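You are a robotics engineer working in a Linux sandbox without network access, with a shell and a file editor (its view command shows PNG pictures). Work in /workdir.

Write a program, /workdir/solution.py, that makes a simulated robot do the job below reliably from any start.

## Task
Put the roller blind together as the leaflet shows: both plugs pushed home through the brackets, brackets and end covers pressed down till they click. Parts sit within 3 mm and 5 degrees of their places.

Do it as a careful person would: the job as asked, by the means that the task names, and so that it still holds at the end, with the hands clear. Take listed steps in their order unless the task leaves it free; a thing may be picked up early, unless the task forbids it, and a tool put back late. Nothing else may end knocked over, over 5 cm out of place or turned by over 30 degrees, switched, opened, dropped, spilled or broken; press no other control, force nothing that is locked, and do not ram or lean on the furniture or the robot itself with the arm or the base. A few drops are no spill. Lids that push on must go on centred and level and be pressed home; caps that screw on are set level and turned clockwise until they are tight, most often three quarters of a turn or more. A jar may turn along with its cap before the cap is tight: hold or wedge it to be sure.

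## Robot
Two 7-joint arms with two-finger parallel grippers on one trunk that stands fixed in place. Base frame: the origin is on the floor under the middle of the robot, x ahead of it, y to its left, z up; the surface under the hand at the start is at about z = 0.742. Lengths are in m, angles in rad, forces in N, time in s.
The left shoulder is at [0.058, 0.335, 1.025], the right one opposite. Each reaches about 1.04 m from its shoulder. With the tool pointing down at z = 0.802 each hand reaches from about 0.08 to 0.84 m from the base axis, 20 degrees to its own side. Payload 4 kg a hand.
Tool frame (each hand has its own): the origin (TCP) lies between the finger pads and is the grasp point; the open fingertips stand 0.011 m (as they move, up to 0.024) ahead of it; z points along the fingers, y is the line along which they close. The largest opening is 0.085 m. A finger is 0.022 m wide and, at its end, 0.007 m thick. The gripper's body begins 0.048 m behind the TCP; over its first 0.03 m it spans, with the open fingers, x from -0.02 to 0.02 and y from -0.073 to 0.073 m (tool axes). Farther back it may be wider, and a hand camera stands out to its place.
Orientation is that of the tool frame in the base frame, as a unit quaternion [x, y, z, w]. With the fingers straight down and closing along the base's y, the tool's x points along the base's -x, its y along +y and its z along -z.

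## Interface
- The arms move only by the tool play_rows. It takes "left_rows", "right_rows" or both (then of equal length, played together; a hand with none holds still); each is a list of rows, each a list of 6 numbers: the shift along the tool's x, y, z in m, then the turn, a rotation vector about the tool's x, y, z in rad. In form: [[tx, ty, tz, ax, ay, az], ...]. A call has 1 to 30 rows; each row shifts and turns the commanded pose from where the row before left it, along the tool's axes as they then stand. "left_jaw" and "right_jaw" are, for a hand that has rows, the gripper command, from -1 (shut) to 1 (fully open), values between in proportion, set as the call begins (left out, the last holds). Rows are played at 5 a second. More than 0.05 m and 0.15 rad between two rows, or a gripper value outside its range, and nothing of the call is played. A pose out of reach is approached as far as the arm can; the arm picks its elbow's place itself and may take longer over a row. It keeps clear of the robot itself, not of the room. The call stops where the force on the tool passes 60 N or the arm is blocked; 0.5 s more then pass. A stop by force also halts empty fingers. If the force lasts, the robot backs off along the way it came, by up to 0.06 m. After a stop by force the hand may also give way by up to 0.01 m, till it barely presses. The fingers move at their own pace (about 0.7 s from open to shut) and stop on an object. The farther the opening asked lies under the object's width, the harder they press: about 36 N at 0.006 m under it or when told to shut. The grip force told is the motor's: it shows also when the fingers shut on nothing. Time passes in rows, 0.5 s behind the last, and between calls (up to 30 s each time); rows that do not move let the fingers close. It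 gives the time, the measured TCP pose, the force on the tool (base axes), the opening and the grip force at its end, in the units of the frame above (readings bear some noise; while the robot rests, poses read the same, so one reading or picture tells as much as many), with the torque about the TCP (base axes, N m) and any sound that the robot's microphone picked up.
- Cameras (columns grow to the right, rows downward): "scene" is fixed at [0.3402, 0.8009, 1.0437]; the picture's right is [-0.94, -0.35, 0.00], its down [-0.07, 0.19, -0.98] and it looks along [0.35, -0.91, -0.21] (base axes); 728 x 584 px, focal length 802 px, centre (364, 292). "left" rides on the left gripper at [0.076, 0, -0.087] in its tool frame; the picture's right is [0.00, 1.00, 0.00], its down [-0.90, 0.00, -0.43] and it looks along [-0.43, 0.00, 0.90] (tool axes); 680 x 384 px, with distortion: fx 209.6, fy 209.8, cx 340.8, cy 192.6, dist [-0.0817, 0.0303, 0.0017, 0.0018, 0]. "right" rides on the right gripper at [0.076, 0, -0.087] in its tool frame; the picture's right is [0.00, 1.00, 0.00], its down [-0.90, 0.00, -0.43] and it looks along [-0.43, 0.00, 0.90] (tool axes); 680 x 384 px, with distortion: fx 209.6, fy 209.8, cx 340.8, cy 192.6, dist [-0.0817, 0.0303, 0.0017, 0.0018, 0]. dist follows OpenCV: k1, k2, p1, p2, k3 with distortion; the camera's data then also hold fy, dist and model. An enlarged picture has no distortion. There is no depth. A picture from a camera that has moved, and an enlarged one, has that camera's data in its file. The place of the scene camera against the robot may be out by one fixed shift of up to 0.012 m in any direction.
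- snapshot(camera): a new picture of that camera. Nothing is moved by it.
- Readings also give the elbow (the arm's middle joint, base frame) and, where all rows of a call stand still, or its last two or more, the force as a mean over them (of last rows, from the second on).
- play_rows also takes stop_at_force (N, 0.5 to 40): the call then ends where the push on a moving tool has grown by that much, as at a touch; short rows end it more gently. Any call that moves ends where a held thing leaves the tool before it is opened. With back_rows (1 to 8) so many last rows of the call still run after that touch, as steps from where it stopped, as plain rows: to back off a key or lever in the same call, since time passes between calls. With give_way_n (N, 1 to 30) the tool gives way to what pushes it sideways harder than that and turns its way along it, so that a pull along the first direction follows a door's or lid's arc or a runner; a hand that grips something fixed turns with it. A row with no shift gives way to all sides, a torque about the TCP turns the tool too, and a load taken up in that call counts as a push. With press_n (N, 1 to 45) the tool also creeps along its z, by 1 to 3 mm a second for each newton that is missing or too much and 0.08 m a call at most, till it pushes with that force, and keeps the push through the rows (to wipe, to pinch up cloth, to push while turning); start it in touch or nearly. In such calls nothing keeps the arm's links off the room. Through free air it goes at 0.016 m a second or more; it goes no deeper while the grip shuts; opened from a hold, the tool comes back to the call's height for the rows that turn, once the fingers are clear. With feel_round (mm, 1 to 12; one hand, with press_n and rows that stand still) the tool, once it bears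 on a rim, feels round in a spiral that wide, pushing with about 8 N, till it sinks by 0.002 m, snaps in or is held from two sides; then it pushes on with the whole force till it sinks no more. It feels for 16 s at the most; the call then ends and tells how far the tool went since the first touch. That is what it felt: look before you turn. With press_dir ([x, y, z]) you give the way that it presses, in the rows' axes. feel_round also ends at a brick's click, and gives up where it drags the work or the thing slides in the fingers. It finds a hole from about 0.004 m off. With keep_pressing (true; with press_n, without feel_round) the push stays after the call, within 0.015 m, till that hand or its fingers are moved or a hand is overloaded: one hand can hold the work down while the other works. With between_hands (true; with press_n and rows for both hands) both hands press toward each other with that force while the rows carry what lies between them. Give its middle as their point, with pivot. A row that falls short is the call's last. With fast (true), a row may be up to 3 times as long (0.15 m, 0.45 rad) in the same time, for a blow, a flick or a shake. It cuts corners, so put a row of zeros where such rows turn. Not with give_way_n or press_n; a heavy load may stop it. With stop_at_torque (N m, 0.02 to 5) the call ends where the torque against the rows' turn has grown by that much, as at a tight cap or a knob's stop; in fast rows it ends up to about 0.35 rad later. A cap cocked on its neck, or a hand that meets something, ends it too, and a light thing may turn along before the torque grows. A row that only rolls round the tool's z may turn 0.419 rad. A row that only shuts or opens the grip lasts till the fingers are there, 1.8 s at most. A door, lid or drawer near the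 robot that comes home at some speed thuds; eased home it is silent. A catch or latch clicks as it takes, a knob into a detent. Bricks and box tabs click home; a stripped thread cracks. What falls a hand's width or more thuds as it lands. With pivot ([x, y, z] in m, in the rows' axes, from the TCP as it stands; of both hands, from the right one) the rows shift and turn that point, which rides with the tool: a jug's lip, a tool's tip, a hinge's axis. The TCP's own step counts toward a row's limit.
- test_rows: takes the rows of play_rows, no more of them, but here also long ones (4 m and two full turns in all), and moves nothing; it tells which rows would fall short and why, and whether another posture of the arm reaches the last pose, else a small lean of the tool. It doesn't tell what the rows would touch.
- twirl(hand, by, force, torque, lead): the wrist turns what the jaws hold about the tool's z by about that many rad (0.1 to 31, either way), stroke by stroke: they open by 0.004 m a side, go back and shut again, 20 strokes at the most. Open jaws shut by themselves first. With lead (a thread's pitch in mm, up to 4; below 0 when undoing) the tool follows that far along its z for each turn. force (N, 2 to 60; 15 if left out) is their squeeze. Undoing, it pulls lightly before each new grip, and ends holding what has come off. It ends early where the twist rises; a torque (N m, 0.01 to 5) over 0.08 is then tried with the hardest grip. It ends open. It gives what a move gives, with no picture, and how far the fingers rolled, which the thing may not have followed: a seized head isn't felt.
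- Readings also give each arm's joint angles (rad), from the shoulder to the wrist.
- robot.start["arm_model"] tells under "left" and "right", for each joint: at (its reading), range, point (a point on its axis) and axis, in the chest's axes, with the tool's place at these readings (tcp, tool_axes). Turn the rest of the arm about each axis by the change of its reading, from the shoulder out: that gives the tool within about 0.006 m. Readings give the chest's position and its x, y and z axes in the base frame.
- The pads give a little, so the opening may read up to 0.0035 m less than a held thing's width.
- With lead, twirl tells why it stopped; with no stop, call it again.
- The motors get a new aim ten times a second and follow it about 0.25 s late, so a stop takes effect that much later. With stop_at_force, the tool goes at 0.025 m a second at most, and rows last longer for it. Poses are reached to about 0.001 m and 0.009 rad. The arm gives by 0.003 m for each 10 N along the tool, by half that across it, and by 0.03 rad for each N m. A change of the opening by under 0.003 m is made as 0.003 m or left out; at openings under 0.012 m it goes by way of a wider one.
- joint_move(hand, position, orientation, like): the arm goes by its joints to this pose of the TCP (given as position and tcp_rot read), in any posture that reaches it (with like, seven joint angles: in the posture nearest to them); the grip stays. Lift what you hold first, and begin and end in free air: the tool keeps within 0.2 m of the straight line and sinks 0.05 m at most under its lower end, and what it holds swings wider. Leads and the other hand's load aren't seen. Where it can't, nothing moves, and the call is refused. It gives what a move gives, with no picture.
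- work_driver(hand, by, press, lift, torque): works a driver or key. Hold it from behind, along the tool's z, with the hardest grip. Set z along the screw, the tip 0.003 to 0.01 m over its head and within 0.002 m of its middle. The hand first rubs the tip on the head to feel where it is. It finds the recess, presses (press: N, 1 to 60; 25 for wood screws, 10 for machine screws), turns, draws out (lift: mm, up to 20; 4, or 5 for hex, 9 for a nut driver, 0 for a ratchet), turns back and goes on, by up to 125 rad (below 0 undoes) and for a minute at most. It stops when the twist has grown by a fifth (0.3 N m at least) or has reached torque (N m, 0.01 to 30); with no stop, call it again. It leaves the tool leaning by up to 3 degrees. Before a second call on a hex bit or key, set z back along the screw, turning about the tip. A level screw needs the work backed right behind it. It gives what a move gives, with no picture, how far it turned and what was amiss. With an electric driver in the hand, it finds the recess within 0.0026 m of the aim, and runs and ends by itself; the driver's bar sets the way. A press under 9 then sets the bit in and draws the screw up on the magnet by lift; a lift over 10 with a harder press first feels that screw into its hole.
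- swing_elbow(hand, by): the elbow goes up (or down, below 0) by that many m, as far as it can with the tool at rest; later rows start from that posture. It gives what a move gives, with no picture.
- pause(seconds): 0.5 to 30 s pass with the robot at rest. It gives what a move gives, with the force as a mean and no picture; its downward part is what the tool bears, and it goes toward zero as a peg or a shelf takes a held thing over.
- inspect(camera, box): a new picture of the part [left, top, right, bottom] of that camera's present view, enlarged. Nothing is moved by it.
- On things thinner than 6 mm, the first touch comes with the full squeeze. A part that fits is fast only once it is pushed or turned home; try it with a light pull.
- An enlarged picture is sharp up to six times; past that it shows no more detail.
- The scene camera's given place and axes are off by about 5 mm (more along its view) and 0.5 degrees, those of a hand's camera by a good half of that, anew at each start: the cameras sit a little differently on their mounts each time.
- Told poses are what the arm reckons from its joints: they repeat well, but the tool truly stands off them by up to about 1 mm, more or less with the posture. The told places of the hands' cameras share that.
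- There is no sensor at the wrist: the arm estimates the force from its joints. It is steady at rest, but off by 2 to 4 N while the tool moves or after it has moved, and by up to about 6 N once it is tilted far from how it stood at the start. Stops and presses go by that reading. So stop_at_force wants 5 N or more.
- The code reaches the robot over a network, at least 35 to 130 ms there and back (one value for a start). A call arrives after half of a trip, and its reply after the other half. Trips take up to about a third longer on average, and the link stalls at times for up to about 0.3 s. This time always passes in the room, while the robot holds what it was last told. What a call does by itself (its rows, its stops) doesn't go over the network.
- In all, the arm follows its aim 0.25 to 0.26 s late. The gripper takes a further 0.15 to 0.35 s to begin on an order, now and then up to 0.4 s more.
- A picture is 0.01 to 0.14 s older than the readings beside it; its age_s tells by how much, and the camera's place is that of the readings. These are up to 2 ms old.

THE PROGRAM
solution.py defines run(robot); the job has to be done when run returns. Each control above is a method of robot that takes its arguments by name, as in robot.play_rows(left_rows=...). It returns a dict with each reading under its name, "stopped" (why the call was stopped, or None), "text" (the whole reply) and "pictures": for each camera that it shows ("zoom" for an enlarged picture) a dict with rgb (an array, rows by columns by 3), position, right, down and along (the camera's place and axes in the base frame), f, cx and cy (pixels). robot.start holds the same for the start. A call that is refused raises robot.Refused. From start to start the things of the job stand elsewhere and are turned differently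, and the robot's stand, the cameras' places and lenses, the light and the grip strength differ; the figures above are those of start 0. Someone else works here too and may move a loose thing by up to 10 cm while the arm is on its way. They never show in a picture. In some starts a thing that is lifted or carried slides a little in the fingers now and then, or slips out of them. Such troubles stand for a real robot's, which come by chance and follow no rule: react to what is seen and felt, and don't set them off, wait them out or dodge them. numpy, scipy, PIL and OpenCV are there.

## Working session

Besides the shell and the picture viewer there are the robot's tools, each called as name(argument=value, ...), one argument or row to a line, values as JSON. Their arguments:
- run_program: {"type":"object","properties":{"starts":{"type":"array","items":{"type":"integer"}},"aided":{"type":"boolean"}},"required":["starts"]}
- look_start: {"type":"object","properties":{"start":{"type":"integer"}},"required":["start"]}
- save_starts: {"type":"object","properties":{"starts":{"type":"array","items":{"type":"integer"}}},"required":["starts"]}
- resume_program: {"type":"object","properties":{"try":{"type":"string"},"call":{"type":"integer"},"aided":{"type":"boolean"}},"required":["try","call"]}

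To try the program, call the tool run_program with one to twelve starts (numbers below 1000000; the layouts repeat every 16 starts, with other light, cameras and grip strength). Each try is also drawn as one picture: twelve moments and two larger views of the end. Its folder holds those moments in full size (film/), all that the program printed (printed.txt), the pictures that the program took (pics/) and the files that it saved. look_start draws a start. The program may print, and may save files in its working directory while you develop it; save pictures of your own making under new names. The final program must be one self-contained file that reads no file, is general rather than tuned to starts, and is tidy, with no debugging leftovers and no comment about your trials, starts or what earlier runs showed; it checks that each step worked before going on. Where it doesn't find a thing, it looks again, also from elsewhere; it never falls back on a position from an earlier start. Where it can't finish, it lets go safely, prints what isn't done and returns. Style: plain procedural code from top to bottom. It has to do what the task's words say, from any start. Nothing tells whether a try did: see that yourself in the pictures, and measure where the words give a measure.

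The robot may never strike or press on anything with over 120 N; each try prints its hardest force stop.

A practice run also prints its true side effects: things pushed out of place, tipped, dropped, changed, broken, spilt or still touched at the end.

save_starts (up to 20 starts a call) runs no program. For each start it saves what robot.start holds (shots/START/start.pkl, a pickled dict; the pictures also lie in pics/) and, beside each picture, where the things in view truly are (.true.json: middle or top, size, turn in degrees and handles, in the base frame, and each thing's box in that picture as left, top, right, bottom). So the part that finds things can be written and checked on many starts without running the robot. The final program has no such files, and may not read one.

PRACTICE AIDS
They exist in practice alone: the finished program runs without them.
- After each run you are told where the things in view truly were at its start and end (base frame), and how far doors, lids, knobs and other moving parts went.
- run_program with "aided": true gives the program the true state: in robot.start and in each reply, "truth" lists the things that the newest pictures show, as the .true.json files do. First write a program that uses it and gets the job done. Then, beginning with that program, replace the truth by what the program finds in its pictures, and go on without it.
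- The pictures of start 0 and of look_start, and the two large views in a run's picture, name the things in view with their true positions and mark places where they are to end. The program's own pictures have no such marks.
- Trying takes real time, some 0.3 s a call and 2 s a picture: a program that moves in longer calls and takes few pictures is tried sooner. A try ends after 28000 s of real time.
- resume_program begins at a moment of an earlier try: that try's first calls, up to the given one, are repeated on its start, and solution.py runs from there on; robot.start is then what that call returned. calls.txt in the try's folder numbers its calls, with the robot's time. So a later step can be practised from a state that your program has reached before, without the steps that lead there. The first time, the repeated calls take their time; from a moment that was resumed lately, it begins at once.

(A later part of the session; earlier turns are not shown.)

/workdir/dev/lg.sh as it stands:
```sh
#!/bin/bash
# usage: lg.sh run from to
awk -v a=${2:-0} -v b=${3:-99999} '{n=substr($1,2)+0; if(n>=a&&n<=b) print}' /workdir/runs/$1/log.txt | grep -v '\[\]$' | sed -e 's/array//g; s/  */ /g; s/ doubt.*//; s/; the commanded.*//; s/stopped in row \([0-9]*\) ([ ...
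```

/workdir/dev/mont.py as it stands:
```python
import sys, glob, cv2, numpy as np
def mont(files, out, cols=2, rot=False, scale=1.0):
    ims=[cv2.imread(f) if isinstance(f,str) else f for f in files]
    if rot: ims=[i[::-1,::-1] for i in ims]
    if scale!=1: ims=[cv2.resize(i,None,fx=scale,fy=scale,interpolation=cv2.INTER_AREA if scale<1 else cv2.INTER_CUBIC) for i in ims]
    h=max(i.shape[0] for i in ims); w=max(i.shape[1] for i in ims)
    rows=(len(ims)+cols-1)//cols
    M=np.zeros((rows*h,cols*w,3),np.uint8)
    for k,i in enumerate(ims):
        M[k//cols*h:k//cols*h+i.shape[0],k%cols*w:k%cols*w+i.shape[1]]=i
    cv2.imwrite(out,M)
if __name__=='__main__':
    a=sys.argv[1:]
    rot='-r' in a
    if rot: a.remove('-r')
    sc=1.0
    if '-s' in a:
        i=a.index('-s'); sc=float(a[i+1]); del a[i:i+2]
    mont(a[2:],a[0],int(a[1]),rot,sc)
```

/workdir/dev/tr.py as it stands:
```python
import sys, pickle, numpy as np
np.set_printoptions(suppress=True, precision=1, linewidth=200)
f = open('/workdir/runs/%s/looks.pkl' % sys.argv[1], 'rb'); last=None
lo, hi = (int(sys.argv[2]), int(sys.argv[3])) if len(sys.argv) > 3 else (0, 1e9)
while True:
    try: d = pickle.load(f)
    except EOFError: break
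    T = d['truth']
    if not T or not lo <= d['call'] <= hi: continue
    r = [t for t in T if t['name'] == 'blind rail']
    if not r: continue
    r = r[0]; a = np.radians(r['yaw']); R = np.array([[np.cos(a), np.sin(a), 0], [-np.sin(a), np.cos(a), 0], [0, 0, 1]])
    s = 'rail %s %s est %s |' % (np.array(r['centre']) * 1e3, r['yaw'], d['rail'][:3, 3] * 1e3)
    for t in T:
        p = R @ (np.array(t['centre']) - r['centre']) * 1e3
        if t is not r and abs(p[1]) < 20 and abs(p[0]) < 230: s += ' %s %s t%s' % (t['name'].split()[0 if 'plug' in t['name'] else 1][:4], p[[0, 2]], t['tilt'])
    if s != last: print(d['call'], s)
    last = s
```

```bash
cd /workdir && W=150 dev/lg.sh 027_start11 140 215 | head -40; python3 dev/tr.py 027_start11 130 410 | cut -c1-150 | awk 'NR%2==0' | head -24
```

```text
[142 362s] refind roller right 0.98 [0.3 0.8 0.8][ 0.4 -0. 0. ] true[0.1 0.9 2.2]
[144 366s] down [-0.2 0.4 -0.1][ 0. -0.1 0.1] F [ 1.6 0. -0.1] gap 66.1
[145 368s] grip [-0.2 0.5 0.2][ 0. -0.1 0.1] F [ 1.6 -0.1 0. ] gap 43.7
[153 381s] fit 0.89 0.86 rail [-1.7 -1.9 -0.2][0. 0. 0.1] ERR rail [ 1.4 -1.4 0.6] part [-2.1 1.9 1.7] tilt 1
[153 381s] held [-0.1 0.3 -1. ][-0. -0.7 -0.1]
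[160 388s] fit 0.89 0.83 rail [-0.2 -0.1 2.1][ 0. 0. -0.2] ERR rail [ 1.6 -1.7 2.7] part [-2.5 4.1 4.7] tilt 1
[160 388s] held [ 0.7 1.2 -4.5][ 0.2 -0.5 -0.2]
[167 394s] fit 0.55 0.82 rail [ 1.6 -0.5 -2.2][-0. -0. 0.5] ERR rail [ 1.1 -1.1 0.5] part [-1.8 5.3 8.9] tilt 1
[167 394s] held [-0. 0.1 -2. ][-0. -0.4 0.2]
[174 399s] fit 0.52 0.83 rail [ 1.4 -0.2 -0.4][-0. -0. 0.2] ERR rail [1.2 0.2 0.2] part [-3. 3.2 9.5] tilt 2
[174 399s] held [ 0.8 0.2 -1.6][-0.1 -0. 0.4]
[181 404s] fit 0.58 0.79 rail [-1.2 -0.1 0.9][ 0. 0. -0.1] ERR rail [ 1.4 -0.9 1.1] part [-3.9 4.2 8.7] tilt 3
[181 404s] held [ 0.4 -0.1 0.8][0. 1.1 0.2]
[186 412s] lowered F [ 0.5 -2. 0.6] gap 43.7 stop14: touch
[186 412s] [ 1.06 -0.84 29.65]
[187 414s] lowered F [ 0.6 0.8 -1.1] gap 43.7 stop5: touch
[187 414s] [ 0.22 -0.58 29.85]
[195 420s] fit 0.78 0.86 rail [1.5 0.8 1.8][ 0. -0. -0.] ERR rail [0.5 0.5 2.8] part [-0.2 1.1 2. ] tilt 5
[195 420s] held [-2.6 -0.6 5. ][ 0.2 -6. -0.8]
[202 427s] fit 0.92 0.83 rail [-2.2 -1.3 0. ][ 0. 0. -0.2] ERR rail [ 1.9 -1.6 2.9] part [-2.6 4.8 4.3] tilt 1
[202 427s] held [ 1.1 0.2 -2.9][ 0.2 -0.4 0. ]
[209 432s] fit 0.55 0.82 rail [ 1. -1.1 -2.1][-0. -0. 0.3] ERR rail [ 2. -0.6 0.8] part [-3.3 4.2 11.2] tilt 1
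[209 432s] held [ 2. 0.7 -4.3][ 0. -0.5 0.3]
136 rail [411.  89. 757.] -93.0 est [411.1  89.6 760.8] | brac [-174.3   22. ] t0 brac [174.3  22. ] t0
159 rail [411.  89. 757.] -93.0 est [409.5  87.7 760.6] | roll [ 2.1 65. ] t1 brac [-174.3   22. ] t0 brac [174.3  22. ] t0
167 rail [412.  88. 757.] -93.0 est [409.2  87.5 762.7] | roll [ 3.3 62. ] t1 brac [-175.2   22. ] t0 brac [174.2  22. ] t0
174 rail [412.  88. 757.] -93.0 est [410.8  87.  760.5] | roll [ 2.2 59. ] t2 brac [-175.2   22. ] t0 brac [174.2  22. ] t0
194 rail [412.  88. 757.] -93.0 est [411.   86.7 761.1] | roll [ 4.2 59. ] t5 brac [-175.2   22. ] t0 brac [174.2  22. ] t0
208 rail [412.  87. 757.] -93.0 est [410.3  86.2 762.9] | roll [ 0.2 63. ] t1 brac [-174.2   22. ] t0 brac [175.3  22. ] t0
229 rail [411.  79. 757.] -93.0 est [409.5  82.5 761.6] | roll [ 0.3 56. ] t1 brac [-174.3   22. ] t0 brac [174.3  22. ] t0
240 rail [411.  77. 757.] -93.0 est [408.7  77.  763. ] | roll [ 0.3 62. ] t1 brac [-174.3   22. ] t0 brac [174.3  22. ] t0
271 rail [410.  67. 757.] -93.0 est [409.9  72.  760.6] | brac [-174.3   22. ] t0 brac [174.3  22. ] t0
299 rail [410.  67. 757.] -93.0 est [409.6  66.6 760.7] | roll [ 2. 86.] t4 brac [-174.3   22. ] t0 brac [174.3  22. ] t0
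311 rail [410.  67. 757.] -93.0 est [409.8  65.6 764.3] | roll [ 2.2 65. ] t4 brac [-174.3   22. ] t0 brac [174.3  22. ] t0
325 rail [410.  67. 757.] -93.0 est [410.3  65.4 760.6] | roll [ 3.1 62. ] t5 brac [-174.3   22. ] t0 brac [175.3  22. ] t0
344 rail [410.  67. 757.] -93.0 est [410.1  65.6 762.4] | roll [ 0. 66.] t3 brac [-174.3   22. ] t0 brac [175.3  22. ] t0
358 rail [410.  65. 757.] -94.0 est [410.1  64.4 762.1] | roll [ 0.1 66. ] t3 brac [-174.3   22. ] t0 brac [174.3  22. ] t0
379 rail [411.  65. 757.] -93.0 est [411.4  64.2 761.5] | roll [-1. 67.] t2 brac [-174.3   22. ] t0 brac [174.3  22. ] t0
391 rail [410.  63. 757.] -93.0 est [410.8  62.3 760.9] | roll [ 0. 68.] t3 brac [-174.3   22. ] t0 brac [175.3  22. ] t0
409 rail [410.  63. 757.] -93.0 est [410.8  63.1 760.4] | roll [-1. 26.] t2 brac [-174.3   22. ] t0 brac [174.3  22. ] t0
```

```bash
cd /workdir && python3 dev/mont.py /tmp/m.jpg 2 runs/027_start11/dbg_*c153_fit.jpg runs/027_start11/dbg_*c160_fit.jpg runs/027_start11/dbg_*c167_fit.jpg; for r in 10 11; do grep -B8 "heard: pop" runs/027_start$r/log.txt | grep "to go" | cut -c1-30; done; grep -h -A1 "^\[.*fit.*" runs/027_start{19,24,12,10}/log.txt | grep "tilt [0-9]$" >/dev/null; for r in 19 24 12 10; do awk '/plan roller/{f=1} f&&/ fit /{print} /CHECKPOINT \(.roller/{f=0}' runs/027_start$r/log.txt | sed -e 's/  */ /g; s/rail \[.*ERR/ERR/' | cut -c1-120; echo; done
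```

```text
[227 507s] to go 37.2 [ 1.1 -7
[228 512s] to go 3.5 [ 0.9 -9.
[229 517s] to go -1.4 [  1.  -
[443 789s] to go 23.4 [-1.1 -7
[444 794s] to go -0.4 [ -1.7 -
[445 799s] to go -1.1 [ -2.8 -
[145 347s] fit 0.81 0.88 ERR rail [0.4 1.1 0.8] part [-0.5 -0.9 0.9] tilt 20
[152 353s] fit 0.82 0.88 ERR rail [0.1 1.1 1.3] part [-0.6 0.4 0.7] tilt 20
[159 359s] fit 0.83 0.88 ERR rail [-0. 1.2 0.9] part [-0.6 -0.1 0.7] tilt 20
[166 364s] fit 0.85 0.88 ERR rail [-0. 1. 1.4] part [-0.9 0.2 0.5] tilt 20
[181 401s] fit 0.89 0.80 ERR rail [0.5 0.4 0.6] part [-0.9 0.4 1.4] tilt 20

[145 369s] fit 0.90 0.84 ERR rail [-0.7 -0.9 1.8] part [-0.2 -0.1 0.5] tilt 9
[152 375s] fit 0.92 0.84 ERR rail [-1.1 -0.7 1.8] part [-0.2 0.7 0.3] tilt 9
[168 421s] fit 0.94 0.82 ERR rail [0.1 0.7 1.2] part [-0.1 0.1 0.6] tilt 9

[177 443s] fit 0.85 0.83 ERR rail [ 0. -0.5 -0.5] part [-0.1 0.2 1.1] tilt 10
[184 450s] fit 0.89 0.82 ERR rail [ 0.8 -0.7 -0.4] part [0.4 0.4 0.3] tilt 10
[200 494s] fit 0.88 0.76 ERR rail [ 0.3 -0.1 1.2] part [-0.1 -0. 0.9] tilt 10

[149 360s] fit 0.92 0.84 ERR rail [ 0.6 -1.3 0. ] part [ 0.8 -0.2 0.9] tilt 41
[153 364s] fit 0.93 0.84 ERR rail [ 0.4 -1.6 0.1] part [0.6 0.2 1.2] tilt 41
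[168 398s] fit 0.91 0.82 ERR rail [ 0.7 -1.6 -0.3] part [-0.7 0.2 1. ] tilt 41
```

View /tmp/m.jpg

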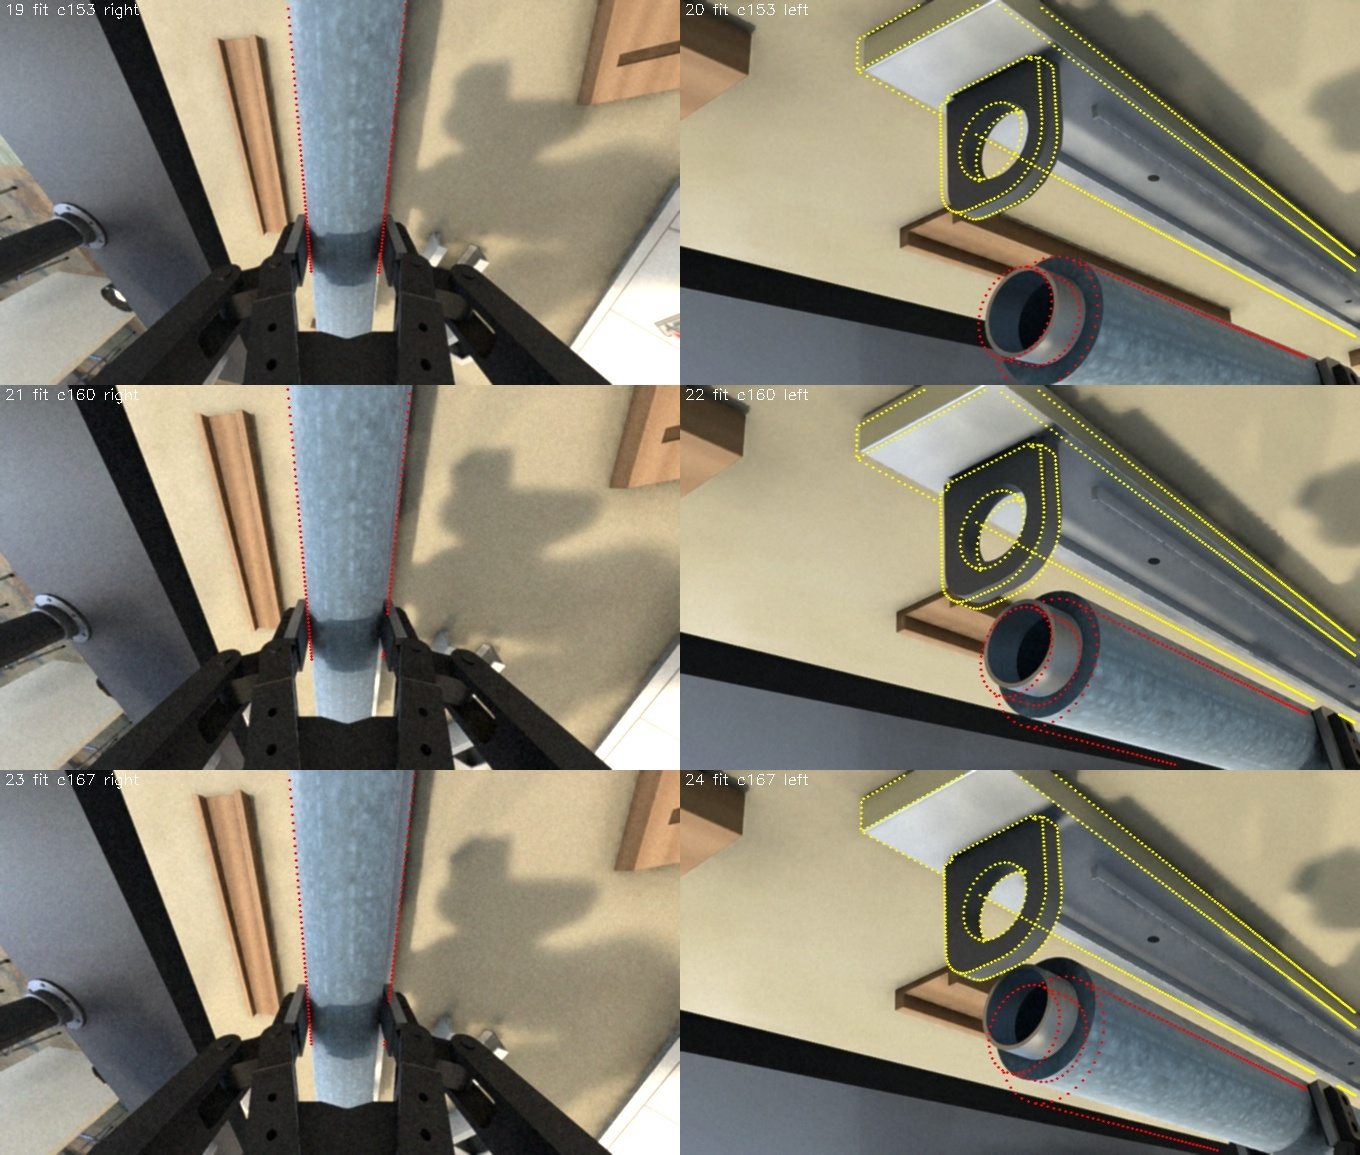

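```bash
cd /workdir && W=150 dev/lg.sh 027_start11 640 693 | grep -v RISK | head -30; W=150 dev/lg.sh 027_start11 738 771 | grep -v RISK | head -30; f=$(ls runs/027_start11/dbg_*_fit.jpg | awk -F_c '{n=substr($2,1,3)+0; if(n>=650&&n<=675) print}' | head -6); python3 dev/mont.py /tmp/m.jpg 2 $f
```

```text
[642 1260s] refind cover right 0.75 [-1.1 -2.3 0.3][-0.5 -0. -0.1] true[-0.1 -0.8 0.2]
[644 1264s] down [-0.7 -0. -0.1][-0.1 -0.1 0. ] F [ 1.6 -0.9 1.5] gap 70.0
[645 1266s] grip [ 0.1 -0.2 0.4][-0.1 -0.1 0. ] F [ 1.7 -1.6 2.4] gap 50.7
[650 1273s] VIEW left 3.1 [555.2 -9.5 855.3] [-64.6 -13.8 147.5]
[654 1282s] fit 0.74 0.75 rail [ 0.2 -0.1 0.4][ 0. -0. -0.1] ERR rail [ 1.1 -0.1 0. ] part [-1. 0.3 1. ] tilt 1
[654 1282s] held [ 0.7 -0.3 -0.8][0.2 1.3 0.4]
[661 1289s] fit 0.77 0.74 rail [-0. -0.3 0.3][-0. 0. 0.] ERR rail [ 1.4 -0.1 0.3] part [-1.3 0.1 0. ] tilt 1
[661 1289s] held [0.1 0.2 0.2][ 0.2 0. -0.1]
[667 1303s] lowered F [-0.2 0.1 1.8] gap 50.7 stop6: touch
[667 1303s] [-0.13 0.18 11.45]
[668 1304s] lowered F [-0.4 0.6 1.8] gap 50.7 stop4: touch
[668 1304s] [-0.12 0.08 10.95]
[672 1309s] fit 0.74 0.74 rail [-0. 0.2 -0.1][ 0. -0. 0.1] ERR rail [ 1.2 -0.1 0.2] part [-0.8 -0.1 1. ] tilt 1
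[672 1309s] held [-0.2 0.1 -0.3][0.1 0.1 0.1]
[678 1323s] lowered F [ 1.7 -1.6 1.9] gap 50.7 stop6: touch
[678 1323s] [ 0.32 0.45 12.1 ]
[679 1324s] lowered F [ 1.3 -1.7 1.6] gap 50.7 stop4: touch
[679 1324s] [ 0.32 0.45 12.1 ]
[685 1330s] fit 0.74 0.74 rail [-0.2 -0.3 0.2][-0. 0. 0.1] ERR rail [ 1.6 -0.3 0.4] part [-0.4 0.5 0. ] tilt 1
[685 1330s] held [0. 0. 0.2][-0.1 -0.1 -0.1]
[691 1344s] lowered F [ 0.1 -0.8 0.8] gap 50.7 stop4: touch
[691 1344s] [ 0.03 0.31 11.52]
[692 1345s] lowered F [ 0. -0.6 0.7] gap 50.7 stop4: touch
[692 1345s] [ 0.03 0.31 11.52]
[693 1348s] !!! Trying again: the cover doesn't go over the bracket
[738 1477s] VIEW left 3.3 [554. -8.4 856.7] [-64.6 -13.8 147.5]
[742 1485s] fit 0.69 0.77 rail [ 1.4 -0.9 -0.5][0. 0. 0.] ERR rail [ 0.8 -0.2 0.6] part [-0.3 -0.1 0.4] tilt 0
[742 1485s] held [ 0.2 -0.1 -1.6][0.2 0.1 0.5]
[749 1492s] fit 0.75 0.76 rail [-0. -0.3 -0.3][ 0. -0. 0.] ERR rail [ 1.1 -0.2 0.3] part [-1.1 -0.1 1.1] tilt 0
[749 1492s] held [0.2 0. 0.4][ 0.3 -0.1 0. ]
[754 1501s] lowered F [-0.2 -0.9 1. ] gap 50.7 stop10: touch
[754 1501s] [-0.29 -0.33 41.16]
[756 1509s] lowered F [-0.7 -1.3 7.7] gap 50.7
[756 1509s] [-0.67 0.4 2.45]
[757 1511s] press 12 F [-1.8 -1.7 12.5] gap 50.7
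[758 1513s] * play_rows heard: snap
[758 1513s] press 20 F [-1.1 -3.1 19.5] gap 50.7 heard: snap
[759 1516s] press 2 F [1.4 0.7 2. ] gap 50.7
[759 1516s] [-0.19 0.01 1.16]
[769 1538s] fit 0.63 0.79 rail [ 0. 0.3 -0.1][ 0. -0. -0.2] ERR rail [-0.2 -0.2 0.2] part [-0.6 -0.4 0.3] tilt 0
[769 1538s] off seat [ 0. -0. 0.9][ 0.3 -0.9 0.7] clicks 5
[769 1538s] CHECKPOINT ('cover', 1)
```

View /tmp/m.jpg

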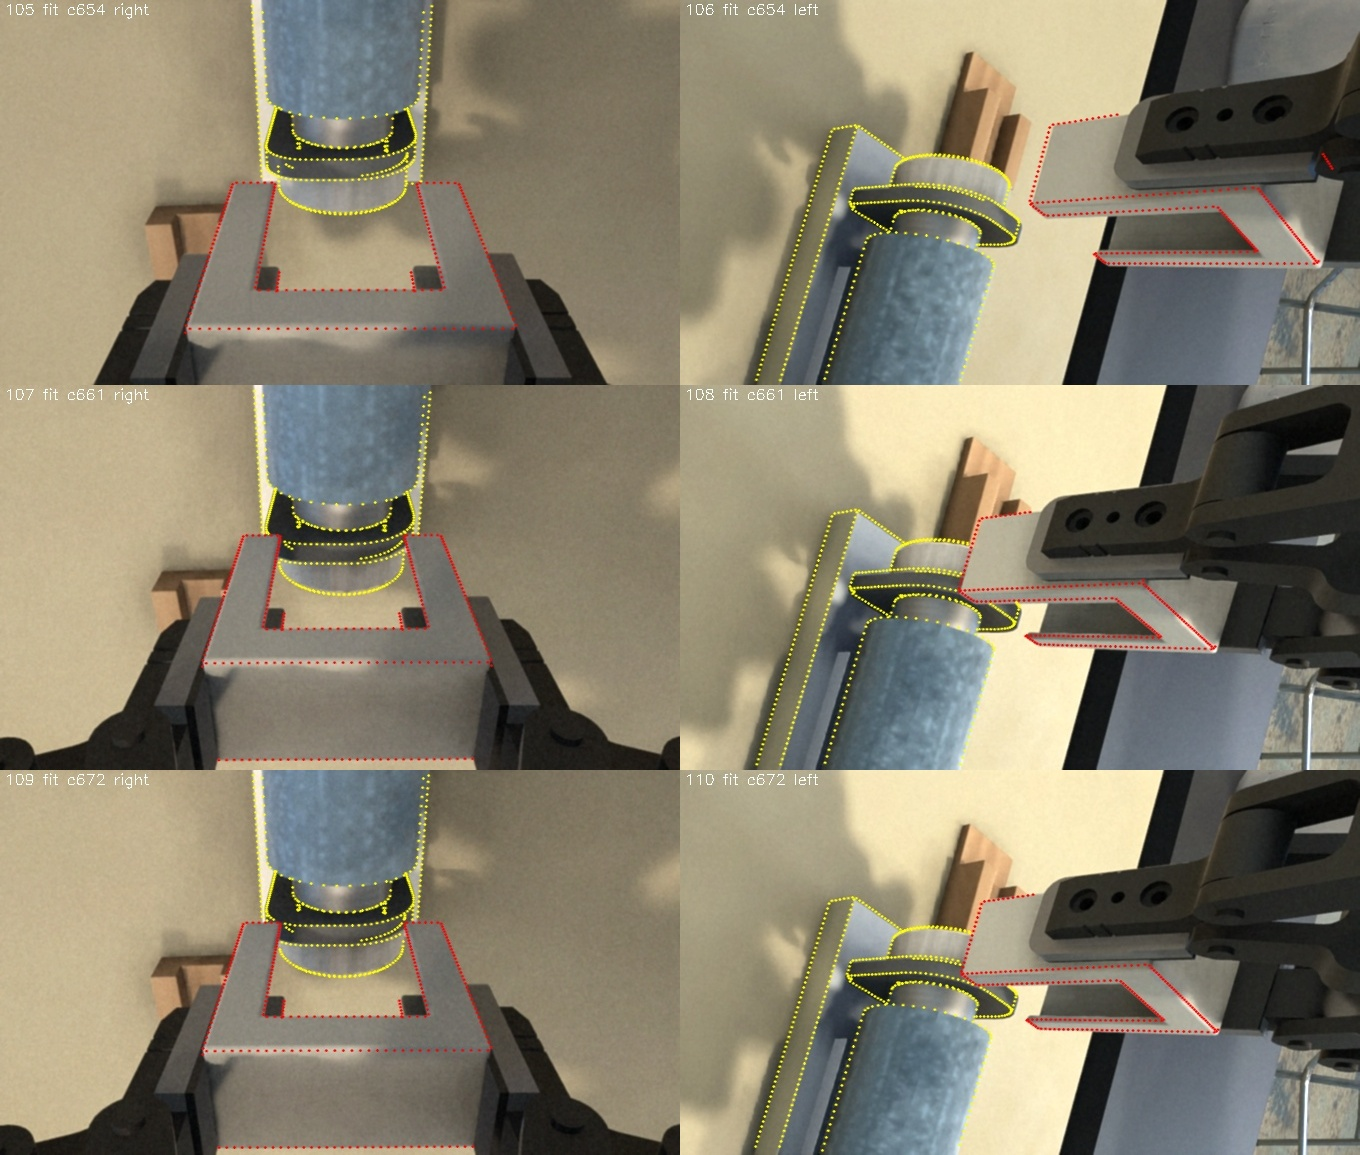

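```bash
cd /workdir && wc -l src/*.py dev/dbg.py && cat src/a_head.py src/b_shapes.py
```

```text
   95 src/a_head.py
  143 src/b_shapes.py
  155 src/c_fit.py
   98 src/d_kinds.py
  311 src/d_move.py
  273 src/e_find.py
  209 src/f_handle.py
  378 src/g_steps.py
   85 dev/dbg.py
 1747 total
"""Puts the roller blind together: brackets, roller, spring plug, idle plug, end covers.

Parts are found by fitting their edges to enlarged pictures of the hand cameras. Poses are
4 x 4 matrices in the base frame, lengths are in m, angles in rad and forces in N.
"""
import functools
import itertools
from types import SimpleNamespace as Record

import cv2
import numpy as np
from scipy import linalg, ndimage
from scipy.spatial.transform import Rotation

MM = 0.001
DEG = np.pi / 180
X, Y, Z = np.eye(3)
HANDS = ("left", "right")
OTHER = {"left": "right", "right": "left"}
SIDE = {"left": 1, "right": -1}


class Failed(Exception):
    """A step could not be done."""


class NoWay(Failed):
    """An arm could not get to a pose."""


# ---------------------------------------------------------------- geometry

def rot(vector):
    return Rotation.from_rotvec(vector).as_matrix()


def rotvec(matrix):
    return Rotation.from_matrix(matrix).as_rotvec()


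def frame(place=(0, 0, 0), axes=np.eye(3)):
    pose = np.eye(4)
    pose[:3, :3], pose[:3, 3] = axes, place
    return pose


def inv(pose):
    return frame(-pose[:3, :3].T @ pose[:3, 3], pose[:3, :3].T)


def apply(pose, points):
    return np.asarray(points) @ pose[:3, :3].T + pose[:3, 3]


def shifted(pose, by):
    return frame(pose[:3, 3] + by, pose[:3, :3])


def unit(vectors):
    return vectors / (np.linalg.norm(vectors, axis=-1, keepdims=True) + 1e-12)


def wrap(angle):
    return (angle + np.pi) % (2 * np.pi) - np.pi


def heading(vector):
    return np.arctan2(vector[1], vector[0])


def level(pose):
    return frame(pose[:3, 3], rot(heading(pose[:3, 0]) * Z))


def centre(item):
    return apply(item.pose, (item.form.points.min(axis=0) + item.form.points.max(axis=0)) / 2)


def apart(a, b):
    """The distance and the angle between two poses."""
    return np.linalg.norm(a[:3, 3] - b[:3, 3]), np.linalg.norm(rotvec(a[:3, :3].T @ b[:3, :3]))


# ---------------------------------------------------------------- the robot

SHOULDERS = {hand: np.array([0.058, 0.335 * SIDE[hand], 1.025]) for hand in HANDS}
UPPER_ARM, FOREARM, WRIST_TO_TOOL, TRUNK_CLEARANCE = 0.4208, 0.3143, 0.3095, 0.11
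JOINT_LIMITS = np.array([3.054, 2.199, 3.054, 2.531, 3.054, 2.042, 3.054])
WIDEST = 0.085
CAMERA = frame((0.076, 0, -0.087), rot(-25.5 * DEG * Y) @ rot(90 * DEG * Z))
PIXEL_MIDDLE = 0.5
STILL = [0.0] * 6

state = Record()


# ---------------------------------------------------------------- shapes of the parts

def loft(rings, caps=(True, True)):
    """Edges of the skin over polygons that follow each other along x.

    An edge is (start, end, normal of one face, normal of the other). Polygons that run
    counter-clockwise in y and z make a body, clockwise ones a hole.
    """
    rings = np.array(rings, float)
    ahead = np.roll(rings, -1, axis=1)
    faces = unit(np.cross(ahead[:-1] - rings[:-1], rings[1:] - rings[:-1]))
    edges = []
    for j in range(rings.shape[1]):
        sides = [-X, *faces[:, j], X]
        for i in range(len(rings)):
            if (i > 0 or caps[0]) and (i < len(rings) - 1 or caps[1]):
                edges.append((rings[i, j], ahead[i, j], sides[i], sides[i + 1]))
            if i > 0:
                edges.append((rings[i - 1, j], rings[i, j], faces[i - 1, j - 1], faces[i - 1, j]))
    return edges


def prism(outline, start, end, caps=(True, True)):
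    return loft([[(x, *corner) for corner in outline] for x in (start, end)], caps)


def circle(radius, height=0.0):
    angles = np.arange(40) * np.pi / 20
    return np.c_[radius * np.cos(angles), height + radius * np.sin(angles)]


def lathe(profile, caps=(True, True)):
    return loft([[(x, *corner) for corner in circle(radius)] for x, radius in profile], caps)


def block(low, high):
    return prism([(low[1], low[2]), (high[1], low[2]), (high[1], high[2]), (low[1], high[2])], low[0], high[0])


def brick(low, high):
    """A convex solid: the normals and the offsets of its faces."""
    return np.r_[np.eye(3), -np.eye(3)], np.r_[high, np.negative(low)]


def drum(start, end, radius):
    normals = np.c_[np.zeros(20), circle(1.0)[::2]]
    return np.r_[normals, [X, -X]], np.r_[np.full(20, 0.987 * radius), end, -start]


def shape(edges, solids, spacing=2.0):
    """Points along the edges, and the solids that may hide them. Takes mm, gives m."""
    rows = []
    for start, end, first, second in edges:
        length = np.linalg.norm(end - start)
        count = max(1, round(length / spacing + 0.01))
        rows += [np.r_[start + (end - start) * (k + 0.5) / count, (end - start) / length, first, second, length / count]
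                 for k in range(count)]
    return packed(np.array(rows) * ([MM] * 3 + [1] * 9 + [MM]), [(normals, offsets * MM) for normals, offsets in solids])


def packed(rows, solids):
    return Record(rows=rows, points=rows[:, :3], tangents=rows[:, 3:6], first=rows[:, 6:9], second=rows[:, 9:12],
                  lengths=rows[:, 12], sharp=np.sum(rows[:, 6:9] * rows[:, 9:12], axis=1) < 0.8, solids=solids)


def joined(pieces):
    """One shape out of shapes at poses."""
    rows = [np.c_[apply(pose, form.points), form.rows[:, 3:12] @ np.kron(np.eye(3), pose[:3, :3].T), form.lengths] for form, pose in pieces]
    return packed(np.vstack(rows), [(normals @ pose[:3, :3].T, offsets + normals @ pose[:3, :3].T @ pose[:3, 3])
                                    for form, pose in pieces for normals, offsets in form.solids])


def rail_shape(length=200.0, width=28.0, height=12.0, slot=174.6, slot_x=3.5, slot_y=18.5):
    """Origin in the middle of the top face, x along the rail."""
    edges = block((-length, -width, -height), (length, width, 0))
    for x in (-slot, slot):
        corners = np.array([(x - slot_x, -slot_y, 0), (x + slot_x, -slot_y, 0), (x + slot_x, slot_y, 0), (x - slot_x, slot_y, 0)])
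        edges += [(corners[k - 1], corners[k], Z, Z) for k in range(4)]
    return shape(edges, [brick((-length, -width, -height), (length, width, 0))])


def bracket_shape(thick=3.0, width=21.7, height=44.7, wide=20.0, narrow=10.9, hole=13.5, axis=23.0, tab=18.0, depth=8.0):
    """Origin in the middle between its shoulders, x through the hole, y toward the widely rounded corner."""
    halves = [[(tab, -depth), (tab, 0), (width, 0)] + [(width - r + r * np.cos(a), height - r + r * np.sin(a))
                                                       for a in np.linspace(0, np.pi / 2, 7)] for r in (wide, narrow)]
    edges = prism(halves[0] + [(-y, z) for y, z in halves[1][::-1]], -thick, thick) + prism(circle(hole, axis)[::-1], -thick, thick)
    solids = [brick((-thick, -tab, -depth), (thick, tab, axis - hole)), brick((-thick, hole, 0), (thick, width, height - wide)),
              brick((-thick, -width, 0), (thick, -hole, height - narrow)), brick((-thick, -hole, axis + hole), (thick, 5, height - 1))]
    return shape(edges, solids, 1.5)


def plug_shape(length, shaft=12.9, head=19.55, thick=12.0, lead=3.0, tip=9.8):
    """Origin in the middle of the head's inner face, x toward the tip."""
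    edges = lathe([(-thick, head - 0.8), (0.8 - thick, head), (0, head)])
    edges += lathe([(0, shaft), (length - lead, shaft), (length, tip)], (False, True))
    return shape(edges, [drum(0.8 - thick, 0, head), drum(0, length - lead, shaft)], 1.5)


def roller_shape(length=170.8, cloth=160.0, radius=22.0, tube=14.8):
    """Origin in the middle, x along the tube."""
    edges = lathe([(-cloth, radius), (cloth, radius)])
    edges += lathe([(-length, tube), (-cloth, tube)]) + lathe([(cloth, tube), (length, tube)])
    return shape(edges, [drum(-cloth, cloth, radius), drum(-length, length, tube)], 2.5)


def cover_shape(thick=11.9, width=25.55, height=25.5, gap=16.0, roof=15.45, wall=2.5, lip=2.5):
    """Origin in the middle, x along the rail, z toward the closed end."""
    half = [(gap, roof), (gap, -height), (width, -height), (width, height)]
    face = half + [(-y, z) for y, z in half[::-1]]
    edges = [edge for edge in prism(face, -thick, thick) if edge[0][0] == edge[1][0] or abs(edge[0][1]) > gap + 1]
    solids = [brick((-thick, -width, height - wall), (thick, width, height))]
    for side in (-1, 1):
        span = sorted((side * (width - wall), side * width))
        solids.append(brick((-thick, span[0], -height), (thick, span[1], height)))
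        x = sorted((side * (thick - lip), side * thick))
        solids += [brick((x[0], -width, roof), (x[1], width, height)), brick((x[0], gap, -height), (x[1], width, height)),
                   brick((x[0], -width, -height), (x[1], -gap, height))]
    return shape(edges, solids, 1.5)


def fingertip(opening):
    """How far the fingertips stand ahead of the TCP."""
    return 0.011 + 0.0533 * (np.sqrt(1 - ((opening / 2 - 0.0052) / 0.057) ** 2) - 0.756)


@functools.cache
def hand_boxes(opening):
    """Boxes (lowest and highest corner, in the tool's axes) that hold the fingers, the gripper, the camera and the wrist."""
    tip, half = fingertip(opening) / MM, opening / 2 / MM
    knuckle = max(half + 30, 62)
    finger = [((-11, half, tip - 38), (11, half + 7.5, tip)), ((-7.5, half + 7, tip - 46), (7.5, half + 13, tip - 12)),
              ((-19.5, half - 1, tip - 60), (19.5, half + 13, tip - 45)), ((-14, half + 10, tip - 62), (14, half + 31, tip - 47)),
              ((-20, max(half - 15, 1), -50), (20, knuckle, tip - 60)), ((-20, 0, -80), (20, knuckle, -48))]
    mirrored = [((low[0], -high[1], low[2]), (high[0], -low[1], high[2])) for low, high in finger]
    bulk = [((-40, -45, -160), (40, 45, -80)), ((-48, -48, -330), (48, 48, -160)), ((-64, -22, -130), (-30, 22, -80)),
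            ((40, -48, -185), (80, 48, -145)), ((45, -22, -125), (102, 22, -74))]
    return np.array(finger + mirrored + bulk) * MM


RAIL, BRACKET, ROLLER, COVER = rail_shape(), bracket_shape(), roller_shape(), cover_shape()
SPRING_PLUG, IDLE_PLUG = plug_shape(55.0), plug_shape(28.0)
SUNK_BRACKET = packed(BRACKET.rows[BRACKET.points[:, 2] > 0.1 * MM], BRACKET.solids)
```

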